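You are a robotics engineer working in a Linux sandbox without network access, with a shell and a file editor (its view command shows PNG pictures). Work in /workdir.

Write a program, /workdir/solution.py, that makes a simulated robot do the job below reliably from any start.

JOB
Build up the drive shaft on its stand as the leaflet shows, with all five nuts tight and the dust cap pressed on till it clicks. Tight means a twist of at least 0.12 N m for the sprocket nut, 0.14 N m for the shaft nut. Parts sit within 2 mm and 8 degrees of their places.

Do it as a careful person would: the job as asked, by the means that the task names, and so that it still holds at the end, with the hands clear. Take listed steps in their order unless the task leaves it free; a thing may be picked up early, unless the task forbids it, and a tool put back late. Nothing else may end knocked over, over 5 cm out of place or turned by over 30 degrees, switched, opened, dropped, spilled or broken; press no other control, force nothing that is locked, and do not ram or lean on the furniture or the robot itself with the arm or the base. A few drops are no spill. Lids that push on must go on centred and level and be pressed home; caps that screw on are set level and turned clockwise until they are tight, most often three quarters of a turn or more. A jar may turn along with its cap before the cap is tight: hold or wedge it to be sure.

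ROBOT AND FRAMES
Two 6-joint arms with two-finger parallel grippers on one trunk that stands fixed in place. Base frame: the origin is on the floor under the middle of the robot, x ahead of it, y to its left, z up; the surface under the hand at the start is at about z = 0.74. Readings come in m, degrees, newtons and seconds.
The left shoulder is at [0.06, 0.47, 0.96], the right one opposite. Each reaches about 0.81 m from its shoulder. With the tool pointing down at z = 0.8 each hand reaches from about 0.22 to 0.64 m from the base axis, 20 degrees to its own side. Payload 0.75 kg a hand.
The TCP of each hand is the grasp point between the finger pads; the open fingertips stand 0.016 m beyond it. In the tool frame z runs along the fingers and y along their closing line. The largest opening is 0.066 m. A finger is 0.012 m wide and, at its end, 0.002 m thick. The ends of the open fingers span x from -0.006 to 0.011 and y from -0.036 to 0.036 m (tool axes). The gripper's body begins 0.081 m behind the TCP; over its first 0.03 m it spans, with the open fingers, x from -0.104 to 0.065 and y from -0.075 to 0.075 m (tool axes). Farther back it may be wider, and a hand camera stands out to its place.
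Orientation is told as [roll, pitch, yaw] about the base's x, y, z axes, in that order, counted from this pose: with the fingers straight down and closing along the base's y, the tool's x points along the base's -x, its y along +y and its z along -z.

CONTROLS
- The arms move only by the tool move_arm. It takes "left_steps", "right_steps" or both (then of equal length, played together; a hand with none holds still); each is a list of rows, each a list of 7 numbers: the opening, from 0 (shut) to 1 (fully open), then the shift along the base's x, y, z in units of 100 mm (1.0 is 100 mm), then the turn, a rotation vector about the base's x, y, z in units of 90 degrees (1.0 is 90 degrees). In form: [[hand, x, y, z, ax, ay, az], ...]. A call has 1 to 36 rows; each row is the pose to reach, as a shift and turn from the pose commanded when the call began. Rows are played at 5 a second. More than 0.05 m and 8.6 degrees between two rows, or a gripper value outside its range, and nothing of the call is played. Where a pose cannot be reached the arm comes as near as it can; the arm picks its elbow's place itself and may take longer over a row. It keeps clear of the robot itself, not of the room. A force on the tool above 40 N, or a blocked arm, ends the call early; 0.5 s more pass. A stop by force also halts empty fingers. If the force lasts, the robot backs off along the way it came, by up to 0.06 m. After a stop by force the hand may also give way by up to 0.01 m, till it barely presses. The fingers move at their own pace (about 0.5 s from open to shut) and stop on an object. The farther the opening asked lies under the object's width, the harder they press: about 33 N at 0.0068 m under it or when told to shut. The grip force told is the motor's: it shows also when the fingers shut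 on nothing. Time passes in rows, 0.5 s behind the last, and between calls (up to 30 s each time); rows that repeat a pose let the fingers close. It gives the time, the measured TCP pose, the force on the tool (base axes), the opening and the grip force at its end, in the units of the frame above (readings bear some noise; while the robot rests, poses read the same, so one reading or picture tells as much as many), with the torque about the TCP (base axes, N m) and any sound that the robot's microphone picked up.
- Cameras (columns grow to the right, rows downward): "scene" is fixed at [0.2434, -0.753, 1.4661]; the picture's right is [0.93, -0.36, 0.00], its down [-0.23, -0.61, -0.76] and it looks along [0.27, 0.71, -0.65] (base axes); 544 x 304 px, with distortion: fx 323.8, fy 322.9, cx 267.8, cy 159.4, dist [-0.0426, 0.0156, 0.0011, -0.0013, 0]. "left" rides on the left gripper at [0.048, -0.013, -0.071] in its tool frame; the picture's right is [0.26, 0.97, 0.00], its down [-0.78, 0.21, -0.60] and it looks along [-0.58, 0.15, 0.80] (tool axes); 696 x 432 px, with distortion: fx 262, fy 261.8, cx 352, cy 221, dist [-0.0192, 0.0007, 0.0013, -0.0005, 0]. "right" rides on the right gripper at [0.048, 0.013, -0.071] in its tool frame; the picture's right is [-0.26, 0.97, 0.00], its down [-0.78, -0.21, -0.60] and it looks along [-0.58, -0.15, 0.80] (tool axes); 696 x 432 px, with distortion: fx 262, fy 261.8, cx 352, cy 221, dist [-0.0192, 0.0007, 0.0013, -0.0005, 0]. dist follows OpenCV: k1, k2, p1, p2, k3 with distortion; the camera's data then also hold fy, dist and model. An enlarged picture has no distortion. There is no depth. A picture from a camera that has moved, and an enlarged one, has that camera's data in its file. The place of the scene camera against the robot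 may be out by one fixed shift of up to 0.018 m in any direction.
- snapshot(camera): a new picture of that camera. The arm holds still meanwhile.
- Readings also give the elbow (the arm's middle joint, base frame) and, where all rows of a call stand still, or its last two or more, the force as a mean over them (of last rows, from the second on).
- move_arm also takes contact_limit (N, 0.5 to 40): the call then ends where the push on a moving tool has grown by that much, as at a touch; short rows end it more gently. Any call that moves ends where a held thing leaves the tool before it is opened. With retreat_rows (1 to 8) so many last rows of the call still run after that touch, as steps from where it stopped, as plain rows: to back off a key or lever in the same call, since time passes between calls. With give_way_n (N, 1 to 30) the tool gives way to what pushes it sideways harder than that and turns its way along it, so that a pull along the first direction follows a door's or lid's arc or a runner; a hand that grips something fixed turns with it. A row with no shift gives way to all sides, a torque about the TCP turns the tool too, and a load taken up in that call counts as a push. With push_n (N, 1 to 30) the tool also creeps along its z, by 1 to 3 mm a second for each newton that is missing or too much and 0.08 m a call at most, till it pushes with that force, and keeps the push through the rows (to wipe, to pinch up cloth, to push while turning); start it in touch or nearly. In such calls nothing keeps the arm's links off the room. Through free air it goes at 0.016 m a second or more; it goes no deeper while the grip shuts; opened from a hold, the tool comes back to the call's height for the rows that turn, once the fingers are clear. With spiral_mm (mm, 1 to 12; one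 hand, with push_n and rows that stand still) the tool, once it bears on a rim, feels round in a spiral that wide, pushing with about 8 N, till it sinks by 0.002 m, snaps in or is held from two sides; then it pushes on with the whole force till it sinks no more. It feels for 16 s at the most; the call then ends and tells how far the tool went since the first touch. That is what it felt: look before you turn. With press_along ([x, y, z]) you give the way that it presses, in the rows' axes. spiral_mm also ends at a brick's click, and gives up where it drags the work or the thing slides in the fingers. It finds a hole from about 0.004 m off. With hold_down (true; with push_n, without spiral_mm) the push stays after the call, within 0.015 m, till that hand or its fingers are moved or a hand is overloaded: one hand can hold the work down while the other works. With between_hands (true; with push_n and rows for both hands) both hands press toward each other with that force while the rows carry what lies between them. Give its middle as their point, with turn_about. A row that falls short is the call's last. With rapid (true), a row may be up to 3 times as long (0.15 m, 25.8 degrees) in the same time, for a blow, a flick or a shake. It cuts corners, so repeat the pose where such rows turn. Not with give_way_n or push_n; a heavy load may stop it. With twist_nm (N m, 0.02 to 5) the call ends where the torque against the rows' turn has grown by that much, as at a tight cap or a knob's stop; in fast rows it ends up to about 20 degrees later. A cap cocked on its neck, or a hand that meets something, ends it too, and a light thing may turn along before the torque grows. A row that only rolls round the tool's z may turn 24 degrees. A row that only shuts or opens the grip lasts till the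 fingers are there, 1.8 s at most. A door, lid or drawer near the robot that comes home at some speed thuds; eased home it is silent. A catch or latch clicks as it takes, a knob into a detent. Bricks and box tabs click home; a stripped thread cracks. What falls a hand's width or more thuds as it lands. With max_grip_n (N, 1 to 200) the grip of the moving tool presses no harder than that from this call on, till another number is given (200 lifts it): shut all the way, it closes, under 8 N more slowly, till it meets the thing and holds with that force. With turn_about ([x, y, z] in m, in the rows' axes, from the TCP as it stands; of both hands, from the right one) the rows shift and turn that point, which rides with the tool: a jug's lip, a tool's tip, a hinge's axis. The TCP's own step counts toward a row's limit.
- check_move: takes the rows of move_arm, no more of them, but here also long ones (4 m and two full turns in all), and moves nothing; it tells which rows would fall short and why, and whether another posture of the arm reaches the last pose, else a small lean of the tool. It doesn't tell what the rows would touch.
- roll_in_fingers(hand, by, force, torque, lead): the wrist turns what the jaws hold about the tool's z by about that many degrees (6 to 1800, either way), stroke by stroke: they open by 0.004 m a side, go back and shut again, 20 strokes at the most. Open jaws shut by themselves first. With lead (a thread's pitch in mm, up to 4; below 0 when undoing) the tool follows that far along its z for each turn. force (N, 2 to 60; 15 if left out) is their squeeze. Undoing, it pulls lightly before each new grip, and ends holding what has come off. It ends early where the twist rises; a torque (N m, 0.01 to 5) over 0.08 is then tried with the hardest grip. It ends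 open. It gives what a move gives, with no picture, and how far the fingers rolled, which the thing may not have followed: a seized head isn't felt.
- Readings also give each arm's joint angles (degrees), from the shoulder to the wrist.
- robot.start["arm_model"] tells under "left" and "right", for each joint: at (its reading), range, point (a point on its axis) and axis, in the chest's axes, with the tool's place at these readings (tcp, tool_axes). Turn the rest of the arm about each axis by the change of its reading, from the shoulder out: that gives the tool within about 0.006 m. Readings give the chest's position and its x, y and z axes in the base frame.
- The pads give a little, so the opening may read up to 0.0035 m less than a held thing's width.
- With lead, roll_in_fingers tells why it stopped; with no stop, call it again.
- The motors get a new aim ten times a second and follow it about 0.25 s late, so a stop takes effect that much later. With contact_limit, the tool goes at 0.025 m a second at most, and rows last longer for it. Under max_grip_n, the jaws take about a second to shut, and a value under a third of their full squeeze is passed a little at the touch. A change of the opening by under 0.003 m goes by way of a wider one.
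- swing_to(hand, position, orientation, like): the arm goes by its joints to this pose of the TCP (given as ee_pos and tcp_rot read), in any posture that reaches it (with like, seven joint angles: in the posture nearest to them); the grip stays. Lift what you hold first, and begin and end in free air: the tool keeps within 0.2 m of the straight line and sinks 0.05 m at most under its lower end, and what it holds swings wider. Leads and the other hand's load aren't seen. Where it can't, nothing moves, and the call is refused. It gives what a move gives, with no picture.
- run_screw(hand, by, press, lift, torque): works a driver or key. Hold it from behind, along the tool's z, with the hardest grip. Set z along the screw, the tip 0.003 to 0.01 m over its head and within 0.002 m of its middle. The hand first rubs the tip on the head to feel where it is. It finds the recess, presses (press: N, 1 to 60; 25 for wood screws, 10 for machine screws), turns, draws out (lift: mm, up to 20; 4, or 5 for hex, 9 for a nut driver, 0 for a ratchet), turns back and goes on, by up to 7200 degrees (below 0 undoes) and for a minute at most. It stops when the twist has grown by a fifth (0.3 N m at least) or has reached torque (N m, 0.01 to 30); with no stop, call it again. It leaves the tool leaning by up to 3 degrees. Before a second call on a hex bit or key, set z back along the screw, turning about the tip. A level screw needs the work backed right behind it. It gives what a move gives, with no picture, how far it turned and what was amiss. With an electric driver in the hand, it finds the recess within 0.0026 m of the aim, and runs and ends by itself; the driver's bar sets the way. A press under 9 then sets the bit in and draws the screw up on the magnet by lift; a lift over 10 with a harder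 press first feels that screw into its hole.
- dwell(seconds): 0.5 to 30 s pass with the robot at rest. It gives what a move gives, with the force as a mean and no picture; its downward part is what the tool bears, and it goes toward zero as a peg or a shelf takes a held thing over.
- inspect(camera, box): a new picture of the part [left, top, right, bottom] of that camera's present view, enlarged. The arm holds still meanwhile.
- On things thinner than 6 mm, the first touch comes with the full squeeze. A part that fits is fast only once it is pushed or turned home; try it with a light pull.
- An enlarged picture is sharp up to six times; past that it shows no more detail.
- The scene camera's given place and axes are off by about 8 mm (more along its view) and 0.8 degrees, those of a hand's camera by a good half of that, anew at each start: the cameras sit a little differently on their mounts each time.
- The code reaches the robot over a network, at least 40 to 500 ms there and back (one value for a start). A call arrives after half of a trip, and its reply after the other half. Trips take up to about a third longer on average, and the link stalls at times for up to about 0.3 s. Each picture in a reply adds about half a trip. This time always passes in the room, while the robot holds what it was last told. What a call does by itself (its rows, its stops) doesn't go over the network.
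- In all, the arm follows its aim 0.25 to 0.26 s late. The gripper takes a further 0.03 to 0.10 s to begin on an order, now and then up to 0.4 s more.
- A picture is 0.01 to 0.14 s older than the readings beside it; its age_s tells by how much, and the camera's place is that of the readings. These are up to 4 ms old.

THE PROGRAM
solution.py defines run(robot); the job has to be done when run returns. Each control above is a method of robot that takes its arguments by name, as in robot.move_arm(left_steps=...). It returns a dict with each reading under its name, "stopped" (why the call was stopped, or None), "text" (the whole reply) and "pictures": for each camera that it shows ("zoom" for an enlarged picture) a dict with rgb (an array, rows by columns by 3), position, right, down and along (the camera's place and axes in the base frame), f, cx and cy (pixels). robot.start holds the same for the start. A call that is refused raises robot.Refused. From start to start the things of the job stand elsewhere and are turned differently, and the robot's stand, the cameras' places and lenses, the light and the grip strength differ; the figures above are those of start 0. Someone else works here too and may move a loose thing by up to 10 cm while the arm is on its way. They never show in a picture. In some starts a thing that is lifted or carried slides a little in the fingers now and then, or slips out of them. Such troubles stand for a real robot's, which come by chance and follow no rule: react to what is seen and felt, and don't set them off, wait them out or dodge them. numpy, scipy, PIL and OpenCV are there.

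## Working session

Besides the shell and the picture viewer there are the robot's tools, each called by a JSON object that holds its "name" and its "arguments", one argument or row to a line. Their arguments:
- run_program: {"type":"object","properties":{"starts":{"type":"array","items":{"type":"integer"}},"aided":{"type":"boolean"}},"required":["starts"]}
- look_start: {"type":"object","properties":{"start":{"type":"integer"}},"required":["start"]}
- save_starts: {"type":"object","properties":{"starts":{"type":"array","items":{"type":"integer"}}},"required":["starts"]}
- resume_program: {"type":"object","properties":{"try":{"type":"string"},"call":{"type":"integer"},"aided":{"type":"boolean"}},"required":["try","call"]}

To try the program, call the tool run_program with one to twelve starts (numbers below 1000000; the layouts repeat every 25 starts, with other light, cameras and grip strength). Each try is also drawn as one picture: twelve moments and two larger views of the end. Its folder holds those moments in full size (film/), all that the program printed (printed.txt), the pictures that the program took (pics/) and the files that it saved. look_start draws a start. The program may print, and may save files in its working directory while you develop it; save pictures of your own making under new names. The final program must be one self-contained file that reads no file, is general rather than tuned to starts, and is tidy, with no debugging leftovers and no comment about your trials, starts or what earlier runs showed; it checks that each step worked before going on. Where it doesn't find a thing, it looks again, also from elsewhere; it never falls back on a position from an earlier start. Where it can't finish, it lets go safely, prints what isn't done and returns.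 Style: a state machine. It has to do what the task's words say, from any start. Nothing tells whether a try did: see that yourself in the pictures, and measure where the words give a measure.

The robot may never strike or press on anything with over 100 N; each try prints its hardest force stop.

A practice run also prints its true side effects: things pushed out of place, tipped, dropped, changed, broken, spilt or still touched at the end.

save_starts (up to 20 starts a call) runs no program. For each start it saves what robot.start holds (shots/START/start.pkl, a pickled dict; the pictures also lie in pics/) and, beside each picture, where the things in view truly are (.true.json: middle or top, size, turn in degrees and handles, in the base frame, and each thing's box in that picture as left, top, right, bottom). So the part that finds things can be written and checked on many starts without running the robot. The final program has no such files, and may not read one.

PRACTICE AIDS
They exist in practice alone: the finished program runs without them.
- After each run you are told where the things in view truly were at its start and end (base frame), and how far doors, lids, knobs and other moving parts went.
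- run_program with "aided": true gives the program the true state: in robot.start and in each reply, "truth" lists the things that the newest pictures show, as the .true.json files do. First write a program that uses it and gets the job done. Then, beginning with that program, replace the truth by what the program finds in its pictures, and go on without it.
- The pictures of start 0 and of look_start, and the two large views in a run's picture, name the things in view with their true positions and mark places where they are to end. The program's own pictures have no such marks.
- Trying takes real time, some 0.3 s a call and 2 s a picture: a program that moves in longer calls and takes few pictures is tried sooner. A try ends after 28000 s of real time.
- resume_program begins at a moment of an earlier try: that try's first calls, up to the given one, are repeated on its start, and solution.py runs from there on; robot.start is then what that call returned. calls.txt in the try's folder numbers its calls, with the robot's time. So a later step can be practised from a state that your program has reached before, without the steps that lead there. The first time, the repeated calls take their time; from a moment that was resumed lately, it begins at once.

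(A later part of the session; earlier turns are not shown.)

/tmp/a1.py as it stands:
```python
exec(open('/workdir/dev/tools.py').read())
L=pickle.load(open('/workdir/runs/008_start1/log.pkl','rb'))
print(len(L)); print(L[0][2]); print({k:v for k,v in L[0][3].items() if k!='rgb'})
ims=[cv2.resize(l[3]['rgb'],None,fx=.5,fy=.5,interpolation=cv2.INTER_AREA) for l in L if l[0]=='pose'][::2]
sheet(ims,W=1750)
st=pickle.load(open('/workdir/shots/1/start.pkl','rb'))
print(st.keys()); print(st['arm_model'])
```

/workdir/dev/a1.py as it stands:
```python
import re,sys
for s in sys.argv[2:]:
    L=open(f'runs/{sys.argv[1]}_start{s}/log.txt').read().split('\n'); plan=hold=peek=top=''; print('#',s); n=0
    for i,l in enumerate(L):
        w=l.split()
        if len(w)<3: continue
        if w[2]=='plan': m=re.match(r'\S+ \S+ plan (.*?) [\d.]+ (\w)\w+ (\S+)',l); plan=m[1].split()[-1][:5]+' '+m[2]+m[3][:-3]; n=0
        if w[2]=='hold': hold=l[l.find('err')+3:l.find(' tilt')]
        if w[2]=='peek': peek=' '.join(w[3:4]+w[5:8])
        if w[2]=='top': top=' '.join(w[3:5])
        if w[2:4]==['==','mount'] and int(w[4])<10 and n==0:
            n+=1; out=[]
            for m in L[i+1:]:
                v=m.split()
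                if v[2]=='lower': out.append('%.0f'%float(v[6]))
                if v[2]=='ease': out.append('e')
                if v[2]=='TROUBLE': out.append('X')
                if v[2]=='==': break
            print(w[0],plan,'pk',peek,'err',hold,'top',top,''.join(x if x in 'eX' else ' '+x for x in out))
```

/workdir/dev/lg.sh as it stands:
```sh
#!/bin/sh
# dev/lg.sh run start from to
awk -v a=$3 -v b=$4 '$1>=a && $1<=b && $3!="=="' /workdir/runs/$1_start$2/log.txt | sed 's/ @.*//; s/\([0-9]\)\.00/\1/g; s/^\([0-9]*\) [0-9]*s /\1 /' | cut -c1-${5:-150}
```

```bash
cd /workdir; ls dev; grep -l spiral dev/* runs/*/solution.py 2>/dev/null | head; ls runs/030_start56 runs/032*; python3 dev/a1.py 030 50 52 55 57
```

```text
a1.py
a2.py
base.py
base0.py
calib.py
crop.py
data.py
ed.py
env.py
found25.pkl
found26.pkl
found27.pkl
found29.pkl
found30.pkl
found31.pkl
found32.pkl
found33.pkl
found34.pkl
found35.pkl
found36.pkl
gcal.py
lab.py
lg.sh
m7.py
mk.sh
mock.py
mon.sh
plot.py
src030
t1.py
t10.py
t11.py
t12.py
t13.py
t14.py
t15.py
t16.py
t17.py
t9.py
tools.py
truthparts.py
wrap.py
x1.py
x10.py
x11.py
x12.py
x13.py
x14.py
x15.py
x16.py
x17.py
x18.py
x2.py
x3.py
x4.py
x5.py
x6.py
x7.py
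x8.py
x9.py
runs/030_start56:
calls.txt
film
film.png
log.txt
o_0430_wheel.jpg
o_0501_wheel.jpg
o_0554_wheel.jpg
o_0565_hold.jpg
o_0568_hold.jpg
o_0569_wheel.jpg
o_0572_hold.jpg
o_0573_wheel.jpg
o_0585_mounted.jpg
o_0589_mounted.jpg
o_0593_mounted.jpg
o_0597_mounted.jpg
o_0648_wheel.jpg
o_0664_wheel.jpg
o_0679_wheel.jpg
o_0688_wheel.jpg
o_0690_wheel.jpg
o_0693_wheel.jpg
o_0702_mounted.jpg
o_0702_wheel.jpg
o_0707_wheel.jpg
o_0779_wheel.jpg
o_0788_wheel.jpg
pics
printed.txt
solution.py
states.pkl
views.pkl

runs/032_start76:
calls.txt
film
film.png
printed.txt
solution.py
# 50
77 beari l50 pk 0.50 [-0.0 1.1 -0.3] err [0.1 1.3 -0.7] top [-0.7 -0.3  4e 10eeeX
120 space l35 pk 0.56 [-0.2 1.3 0.4] err [-0.1 1.5 -0.1] top [0.2 -0.5  3 8eeeX
171 hub l40 pk 0.58 [-1.1 0.7 1.0] err [-0.9 0.8 -0.1] top [-0.7 -0.3  -2 2 1 3
188 disc l40 pk 0.00 [0.0 0.0 0.0] err [-0.2 0.6 -0.3] top [0.5 -0.1  0 1 1 2
206 plate l50 pk 0.52 [-0.2 0.9 0.1] err [-0.6 1.1 0.0] top [-0.7 -0.2  -0 5eeeX
240 space l40 pk 0.53 [-0.2 1.4 0.5] err [-0.1 0.9 0.3] top [0.6 0.6  4e 8eeeX
294 beari l35 pk 0.56 [-0.5 1.0 0.7] err [-0.1 0.7 -0.2] top [0.0 -0.1  -2 -1 0
312 space l30 pk 0.51 [-0.5 0.8 0.5] err [-0.7 0.8 -0.1] top [0.4 -0.0  -2 0 -0
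332 hub r35 pk 0.37 [0.4 -0.6 0.0] err [-0.4 -1.1 -0.0] top [-0.5 0.2  0 0 0
356 sproc r40 pk 0.00 [0.0 0.0 0.0] err [0.1 -0.5 -0.1] top [1.0 1.0  6ee 10eeeeeeeX
# 52
78 beari r50 pk 0.43 [-1.0 -0.7 0.3] err [-0.4 -1.0 0.0] top [0.5 -0.6  1 9eeX
133 space l35 pk 0.50 [-0.7 0.5 0.3] err [-0.3 -0.0 0.4] top [0.7 0.1  3 3 3 3
156 hub l40 pk 0.53 [-0.5 0.7 0.8] err [-0.1 -0.9 0.1] top [0.7 0.5  1 3 4e 4e
182 disc l40 pk 0.32 [-0.6 0.2 -0.0] err [-0.1 -0.8 0.3] top [-0.7 0.2  0 0 -0 3
201 plate l40 pk 0.53 [-1.6 0.7 0.7] err [-1.3 0.7 -0.1] top [-0.1 0.8  2 2 4e 3
224 space l40 pk 0.48 [-0.8 1.1 0.9] err [-0.6 -0.2 -0.4] top [0.3 0.1  1 7e 4
250 beari l30 pk 0.53 [-1.2 0.8 0.5] err [-0.4 0.2 -0.0] top [-0.1 -0.3  10ee 10eeeX
307 space r35 pk 0.50 [-0.9 -0.7 0.7] err [-0.8 -0.3 0.3] top [-0.1 -0.8  3 7eee 23eeeX
359 hub r35 pk 0.00 [0.0 0.0 0.0] err [-1.5 -0.8 0.1] top [-0.2 -0.0  4e 6e 3
385 sproc r35 pk 0.00 [0.0 0.0 0.0] err [-0.5 -0.8 0.1] top [-0.1 -0.6  1 2 2
# 55
79 beari l50 pk 0.45 [0.7 0.7 0.6] err [0.6 1.0 0.6] top [0.7 0.0  4e 8e 4e 5e
107 space l35 pk 0.45 [-0.1 1.0 0.5] err [-0.0 1.4 0.9] top [-0.2 0.7  0 7ee 7eeX
215 space l35 pk 0.46 [-0.2 1.5 0.9] err [-0.4 0.6 1.3] top [0.1 0.7  1 9eeeX
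303 hub l40 pk 0.33 [0.7 1.3 0.0] err [0.5 0.3 0.8] top [-0.5 -0.3  0 7eeee 4e 4
328 disc l40 pk 0.00 [0.0 0.0 0.0] err [-0.9 1.3 1.0] top [0.5 -0.3  -0 -0 0 14eeeeeeeX
472 disc l40 pk 0.00 [0.0 0.0 0.0] err [-0.4 1.1 0.3] top [-0.1 0.6  3 5e 4e 14eeeeeeeX
# 57
79 beari l50 pk 0.41 [0.4 -0.1 0.3] err [0.7 -0.7 0.3] top [-0.2 0.1  3 3 5e 5e
104 space l35 pk 0.46 [-0.2 0.4 0.8] err [0.5 0.4 0.7] top [0.6 0.3  -4 0 1 3
123 hub l40 pk 0.46 [0.1 0.6 0.6] err [0.8 0.2 -0.3] top [0.5 0.2  0 2 2 4e
142 disc l40 pk 0.00 [0.0 0.0 0.0] err [-0.1 -0.5 0.1] top [-0.3 0.6  0 -0 0 1
163 plate l40 pk 0.42 [-0.1 1.2 1.2] err [-0.2 -0.1 0.6] top [-0.0 0.2  -1 -0 1 3
196 space l40 pk 0.44 [0.0 0.7 0.7] err [0.4 -0.2 0.5] top [-0.6 0.3  -0 -0 2
217 beari l30 pk 0.44 [-0.5 0.8 0.6] err [-0.1 0.6 -0.2] top [-0.7 0.1  5e 9eeeX
270 space l30 pk 0.39 [-0.4 0.8 0.6] err [0.0 0.6 -0.2] top [0.1 0.6  3 3 3
290 hub r50 pk 0.46 [-0.7 0.4 0.9] err [-0.4 0.4 0.3] top [-0.1 0.5  -1 2 4e
313 sproc r50 pk 0.00 [0.0 0.0 0.0] err [-0.4 0.2 -0.0] top [0.2 -0.8  8ee 10eeeeeeeX
```

```bash
cd /workdir; for i in 14 15 16 17 18; do echo "--- x$i"; head -c 700 dev/x$i.py; done; grep -l "push_n" dev/*.py
```

```text
--- x14
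def hi_truth(cell,name):
    th=cell.robot.truth['things'] if isinstance(cell.robot.truth,dict) else cell.robot.truth
    return [(((np.array(t['centre'])-cell.true_stand)*1e3).round(1).tolist(),t['yaw'],t['tilt']) for t in th if name in t['name']]
def arc(arm,c,H,a0,a1,z0,z1,step=7.5):
    return [arm.joints_for(shifted(turned_about(H,c,[0,0,(a0+s*(a1-a0))*DEG]),(z0+s*(z1-z0))*UP)) for s in eased(abs(a1-a0)/step)]
def spin_fit(cell,part,view,shift,tilt):
    was=part.T; R=[]
    for s in (0,20,40):
        part.T=was@pose(turn_z(s*DEG)); R.append(fit_part(cell,part,[view],shift,tilt,10*DEG))
    part.T=was; print('   spins',[(round(heading(T[:,0])/DEG%60),round(sc,2)) for T,sc in R]); retur--- x15
def hi_truth(cell,name):
    th=cell.robot.truth['things'] if isinstance(cell.robot.truth,dict) else cell.robot.truth
    return [(((np.array(t['centre'])-cell.true_stand)*1e3).round(1).tolist(),t['yaw'],t['tilt']) for t in th if name in t['name']]
def arc(arm,c,H,a0,a1,z0,z1,step=7.5):
    return [arm.joints_for(shifted(turned_about(H,c,[0,0,(a0+s*(a1-a0))*DEG]),(z0+s*(z1-z0))*UP)) for s in eased(abs(a1-a0)/step)]
def spin_fit(cell,part,view,shift,tilt):
    was=part.T; R=[]
    for s in (0,20,40):
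        part.T=was@pose(turn_z(s*DEG)); R.append(fit_part(cell,part,[view],shift,tilt,10*DEG))
    part.T=was; print('   spins',[(round(heading(T[:,0])/DEG%60),round(sc,2)) for T,sc in R]); retur--- x16
def run(robot):
    robot=Spy(robot); cell=Cell(robot); first=things_of(robot); log=[]; seen={}
    look=Arm.look
    def spied(self,*a):
        v=look(self,*a); log.append(pack(v,truth=things_of(robot),tag=cell.tag,n=robot.n)); return v
    Arm.look=spied; cell.tag='cal'
    calibrate(cell); del log[:]; cell.true_stand=parts_from_truth(first,cell.stand.T)[1]; save(cell,'cal'); cell.tag='survey'
    try:
        survey(cell,table_spots(cell))
        things=[]
        for t in first+[t for d in log for t in d['truth']]:
            if t['name'] in KINDS and not any(u['name']==t['name'] and norm(np.subtract(u['centre'],t['centre']))<.012 for u in things): things.append(t)
        print(len(t--- x17

import pickle
def note(*a): pass
def run(robot):
    rng=np.random.default_rng(int(abs(robot.start['left_ee_pos'][0])*1e4)); log=[]
    arm=Arm(robot,'left'); send=arm.send
    def spy(aims,*a,**k):
        q0,a0=arm.q.copy(),arm.aim.copy(); send(aims,*a,**k)
        log.append(dict(tag=tag,q0=q0,a0=a0,aims=np.array(aims),q=arm.q.copy(),way=arm.way.copy(),t=arm.reply['time_s'],f=arm.force,tq=arm.torque))
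    arm.send=spy; tag='park'
    arm.follow(arm.sweep([arm.joints_for(own_side(arm,*PARKING))]))
    n=0
    while n<13:
        far=rng.random()<.5
        p=np.array([rng.uniform(.45,.55),rng.uniform(-.04,.15),rng.uniform(1.01,1.03)] if far else [rng.uniform(.27,.4),rng.uniform(0,.35),rng--- x18

def note(*a): pass
def run(robot):
    np.set_printoptions(precision=1,suppress=True,linewidth=200)
    r=robot.start
    print({k:v for k,v in r.items() if k in('stopped',)}, [k for k in r if not k.startswith('right') and not k.startswith('left_')]); print(r['text'][:420])
    q=read_joints(r,'left'); print(q/DEG)
    o=read_hand(r,'left')@inv(TCP_TO_HAND)
    def row(q2):
        return [1.0,*map(float,difference(chain('left',q2)[0]@inv(TCP_TO_HAND),o)*([10]*3+[2/math.pi]*3))]
    for d in (2,0,-2,-4,-8,-12):
        print(d,robot.check_move(left_steps=[row(q+np.array([0,-d/2,d,0,-d/2,0])*DEG)])['text'][:200])
    r=robot.move_arm(left_steps=[[1,0,0,0,0,0,0],[1,0,0,-.05,0,0,0],[1,0,0,-.1,
```

```bash
cd /workdir && dev/lg.sh 030 56 388 470 130; echo; dev/lg.sh 030 56 560 603 130; echo; dev/lg.sh 030 57 343 372 130
```

```text
388 wheel 0.55 [-0.1 1.0 -0.3] 0.51
388 mounted 0.56 [-0.0 -1.3 -0.0 0.3 -0.2 0.4] 142.89 err[-0.0 0.1 -0.0] tilt 2/0 yaw+30
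388 round None 2.89 0.73 0.71
389 grip -0.43 16.50 14.90 -0.05
390 step 14.68 16.50 14.80 0.04 [10.1 -9.7 0.0]
391 step 29.78 16.50 14.80 0.01 [9.7 -9.2 -0.3]
392 step 44.89 16.50 14.90 0.05 [-8.2 6.8 0.2]
393 step 60 16.50 14.90 0.08 [-9.4 5.9 0.3]
394 grip 0 16.50 14.50 0.04
395 step 15 16.50 14.90 0.05 [8.1 -8.6 -0.4]
396 step 30 16.50 14.30 -0.03 [10.9 -9.6 0.3]
397 step 45 16.50 14.70 0.06 [-10.2 6.4 -1.3]
398 step 60 16.50 15.20 0.09 [-9.5 6.5 -1.1]
399 grip 0 16.50 14.50 -0.09
400 step 15 16.50 14.60 0.03 [8.3 -9.1 0.7]
401 step 30 16.50 15.10 0.02 [9.1 -9.5 0.4]
402 step 45 16.50 14.30 0.06 [-11.2 7.0 0.0]
403 step 60 16.50 14.70 0.10 [-11.5 7.7 0.5]
404 grip 0 16.40 20.40 -0.02
405 step 15 16.40 20.10 0.03 [8.5 -10.9 0.4]
406 step 30 16.40 19.70 0.04 [10.5 -9.2 -0.6]
407 step 45 16.40 20.10 0.04 [-6.9 6.2 0.5]
408 step 60 16.40 19.50 0.08 [-8.2 5.0 -0.7]
409 grip 0 16.50 14.60 0.04
410 step 15 16.50 15 0.04 [10.4 -10.7 -0.7]
411 step 30 16.50 14.60 0 [9.5 -8.0 -2.0]
412 step 45 16.50 14.40 0.11 [-9.6 7.6 -0.1]
413 step 60 16.60 14.50 0.24 [-8.5 4.2 -1.3]
414 grip 0 16.30 20.10 0.01
415 step 15 16.80 20.30 0.28 [8.8 -9.6 0.1]
416 step 30 18.10 19.80 0.25 [7.8 -7.0 -3.5]
418 wheel 0.51 [0.5 0.3 -0.7] 0.42
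418 mounted 0.64 [-0.7 -0.8 0.7 -1.2 -0.7 25.0] 142.73 err[-0.2 1.2 0.5] tilt 0/0 yaw+29
418 round wedged 0.71 0 0.59
419 plan sprocket nut 0.54 right 30 [364.6 -314.1 763.4] None
422 seen 0.63 [-0.2 0.2 0.0 0.0 0.0 0.2] err[-3.4 0.9 0.4] tilt 0/0 yaw+29
423 down [0.9 -0.6 1.4 -0.6 0.0 0.2] [-1.1 -0.5 2.4]
424 settled [0.2 -0.5 -0.4 -0.4 0.3 0.3]
425 closed 16.60 19.90 [0.2 -0.4 -0.7 -0.4 0.3 0.3]
427 hold 0.64 [-1.1 -0.3 -0.2 0.6 -0.5 1.1] 16.60 err[-3.8 1.0 0.4] tilt 1/0 yaw+29
427 carry 0
429 hold 0.61 [0.3 0.0 -0.2 0.5 0.3 1.1] 16.60 err[0.3 0.3 0.0] tilt 2/2 yaw+29
430 wheel 0.45 [0.3 -0.8 -0.3] -0.13
436 top [0.5 0.6 0.9 -0.0 -0.2 0.2]
437 lower 0.50 [-0.5 1.2 0.2 -0.0 0.1 0.2] [-0.4 -0.5 4.0]
438 pressed [-0.0 2.7 0.3 0.4 -0.1 -0.0] [1.0 0.3 10.7]
439 turned [1.2 2.8 6.4 1.0 -1.2 0.2] [-7.3 -10.7 2.3] [0.2 0.1 0.1]
443 wheel 0.46 [0.4 -1.2 0.1] -1.10
443 mounted 0.67 [-0.1 0.6 0.7 0.1 -1.3 22.1] 150.22 err[0.0 -0.3 0.7] tilt 1/0 yaw+30
443 wrench left 35 120 3 10.20
447 wheel 0.57 [0.1 -0.1 0.2] 3.43
447 mounted 0.60 [0.0 -1.8 -0.7 -0.6 1.3 3.1] 149.55 err[-0.8 1.6 0.1] tilt 0/0 yaw+30
451 spin 29 897.54 16.50 14.80 0.13 [-9.3 5.3 1.7] [-0.9 -0.7 1.0]
452 spin 36 657.54 16.40 20.40 0.13 [-8.1 5.8 2.0] [-0.9 -2.1 2.0]
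453 spin 36 417.54 16.30 20.50 0.13 [-8.8 5.7 2.1] [-0.3 -1.1 1.2]
454 spin 36 177.54 16.30 19.50 0.12 [-8.2 5.6 1.6] [0.2 -0.0 1.5]
455 spin 18 57.54 16.30 15 0.13 [-9.1 4.7 2.1] [-1.1 -0.9 1.2]
457 wheel 0.52 [0.1 0.5 -0.8] -1.59
457 mounted 0.59 [-0.1 -1.0 -0.0 0.3 -0.5 1.2] 145.91 err[-0.1 0.9 -0.5] tilt 0/0 yaw-29
457 round None 6.04 3.15 3.13
458 spin 36 668.05 16.40 19.90 0.13 [-8.5 5.2 2.1] [0.1 -1.7 1.7]
459 spin 36 428.05 16.40 19 0.12 [-8.7 5.2 2.8] [-0.5 -1.0 0.9]
460 spin 36 188.05 16.50 14.70 0.13 [-9.4 5.8 2.7] [-0.1 -0.8 1.2]
461 spin 18 68.05 16.50 14.80 0.13 [-9.4 6.3 1.1] [-0.4 -0.1 0.4]
463 wheel 0.52 [-0.0 0.6 -0.9] -0.35
463 mounted 0.62 [-0.1 -0.3 0.2 0.3 0.2 0.8] 143.17 err[-0.1 1.6 -0.3] tilt 0/0 yaw-30
463 round None 3.13 0.79 0.94
464 grip -0.84 16.60 14.60 -0.12
465 step 14.26 16.60 15.60 0.11 [5.8 -9.3 0.4]
466 step 29.37 16.30 14.60 0.10 [5.9 -8.4 -0.3]
467 step 44.47 16.30 14.80 0.05 [5.8 -8.0 0.5]
468 step 59.58 16.30 14.80 0.01 [7.3 -7.3 -0.3]
469 step 74.68 16.50 14.50 0.05 [-6.7 5.6 1.3]
470 step 89.79 16.50 15 0.08 [-6.8 4.3 0.7]

562 settled [0.8 1.0 0.7 0.1 -0.4 -0.3]
563 closed 24.60 19.70 [0.6 0.9 0.6 0.1 -0.4 -0.4]
565 hold 0.32 [2.9 -1.0 4.0 1.6 32.5 3.8] 24.60 err[-2.8 -2.5 0.3] tilt 32/90
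565 TROUBLE Trouble the sprocket nut is not seen in the fingers
566 carry 0.09
568 hold 0.37 [1.4 -1.2 6.2 2.1 32.4 3.1] 24.60 err[-0.3 -2.0 -1.9] tilt 32/93
569 wheel 0.39 [0.9 -0.8 -0.5] 0.43
569 TROUBLE Trouble the sprocket nut has shifted in the fingers
570 carry 0.97
572 hold 0.38 [-0.9 -0.4 1.9 0.8 -0.0 1.0] 24.60 err[0.3 1.2 -3.3] tilt 2/92
573 wheel 0.41 [0.7 -0.1 -0.7] 0.33
578 top [-0.6 -0.2 0.8 0.1 -0.1 0.1]
579 lower 0.50 [-0.7 -0.5 -1.5 -0.0 0.1 -0.1] [2.2 1.3 2.0]
580 pressed [0.5 0.7 -1.6 0.7 -0.2 0.1] [-8.8 -5.4 4.6]
581 turned [-2.9 -9.5 -1.2 -1.2 0.1 -0.5] [5.5 2.9 -4.7] [0.1 0.1 0.1]
583 HEARD thud
585 wheel 0.54 [1.0 -0.3 0.3] 0.17
585 mounted 0.15 [-0.3 -0.8 0.7 -0.1 -0.3 -19.5] 150.20 err[34.7 -40.9 8.9] tilt 0/0 yaw+7
585 TROUBLE Trouble the sprocket nut is not seen on its seat
587 stand again 0.40 [1.0 -1.4 -0.0] 0.01
589 wheel 0.50 [-0.1 0.0 -0.1] -0.03
589 mounted 0.14 [-0.2 -0.4 -0.9 1.0 0.6 27.5] 148.56 err[34.9 -41.7 6.8] tilt 1/0 yaw-6
589 TROUBLE Trouble the sprocket nut is not seen on its seat
591 stand again 0.37 [-0.2 0.6 0.0] -0.04
593 wheel 0.49 [-0.2 -0.3 -0.3] 0.02
593 mounted 0.13 [-1.0 -0.4 0.6 1.0 0.4 15.4] 150.09 err[34.0 -42.2 8.2] tilt 1/0 yaw-18
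593 TROUBLE Trouble the sprocket nut is not seen on its seat
595 stand again 0.34 [-0.1 0.6 0.0] 0.01
597 wheel 0.48 [-0.3 -0.5 -0.1] 0.03
597 mounted 0.11 [-1.5 0.5 0.3 2.6 1.4 13.5] 149.79 err[33.6 -41.8 8.1] tilt 3/0 yaw-20
597 TROUBLE Trouble the sprocket nut is not seen on its seat
599 stand again 0.35 [-0.1 0.6 -0.0] -0.01
600 TROUBLE Lost the sprocket nut is not where it was

344 settled [-0.5 -0.5 -0.7 0.5 0.2 0.2]
345 closed 24.20 33.20 [0.3 -1.0 -0.6 0.4 0.1 0.2]
347 hold 0.31 [3.5 -0.9 3.9 19.4 22.9 16.2] 24.20 err[-1.6 -1.2 -1.9] tilt 23/91
347 TROUBLE Trouble the sprocket nut is not seen in the fingers
348 carry 0.01
350 hold 0.34 [3.4 -1.8 1.9 23.8 32.4 15.8] 24.20 err[-4.0 0.0 -0.0] tilt 33/89
351 wheel 0.52 [0.0 0.2 0.1] 0.03
351 TROUBLE Trouble the sprocket nut has shifted in the fingers
352 carry 1.28
354 hold 0.50 [-2.4 -2.2 9.7 0.6 1.2 -0.1] 24.20 err[0.8 -7.1 -2.1] tilt 0/90
355 wheel 0.31 [0.8 0.7 -0.3] -0.44
355 TROUBLE Trouble the sprocket is not seen in its place
356 carry 1.24
358 hold 0.51 [-0.5 0.0 1.9 0.7 0.0 0.1] 24.20 err[1.8 -9.3 -2.5] tilt 0/90
359 wheel 0.39 [0.2 1.3 -0.3] -1.21
363 top [0.4 0.2 -0.1 -0.1 -0.0 -0.1]
364 lower 0.50 [1.1 0.0 1.8 -0.4 -0.4 0.3] [0.3 -0.8 2.0]
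365 pressed [-0.5 0.3 -4.9 -0.2 -0.2 -0.4] [-1.6 1.3 3.3]
366 turned [0.8 -0.5 1.9 -0.8 0.1 -0.1] [-10.2 3.6 1.3] [-0.1 -0.0 0.1]
370 wheel 0.42 [0.8 0.2 0.4] -0.26
370 mounted 0.16 [1.2 0.2 3.2 1.4 -0.6 18.0] 152.66 err[-7.1 -15.1 15.5] tilt 2/90
370 TROUBLE Trouble the sprocket nut is not seen on its seat
372 stand again 0.39 [2.0 -0.3 -0.0] 0.11
```

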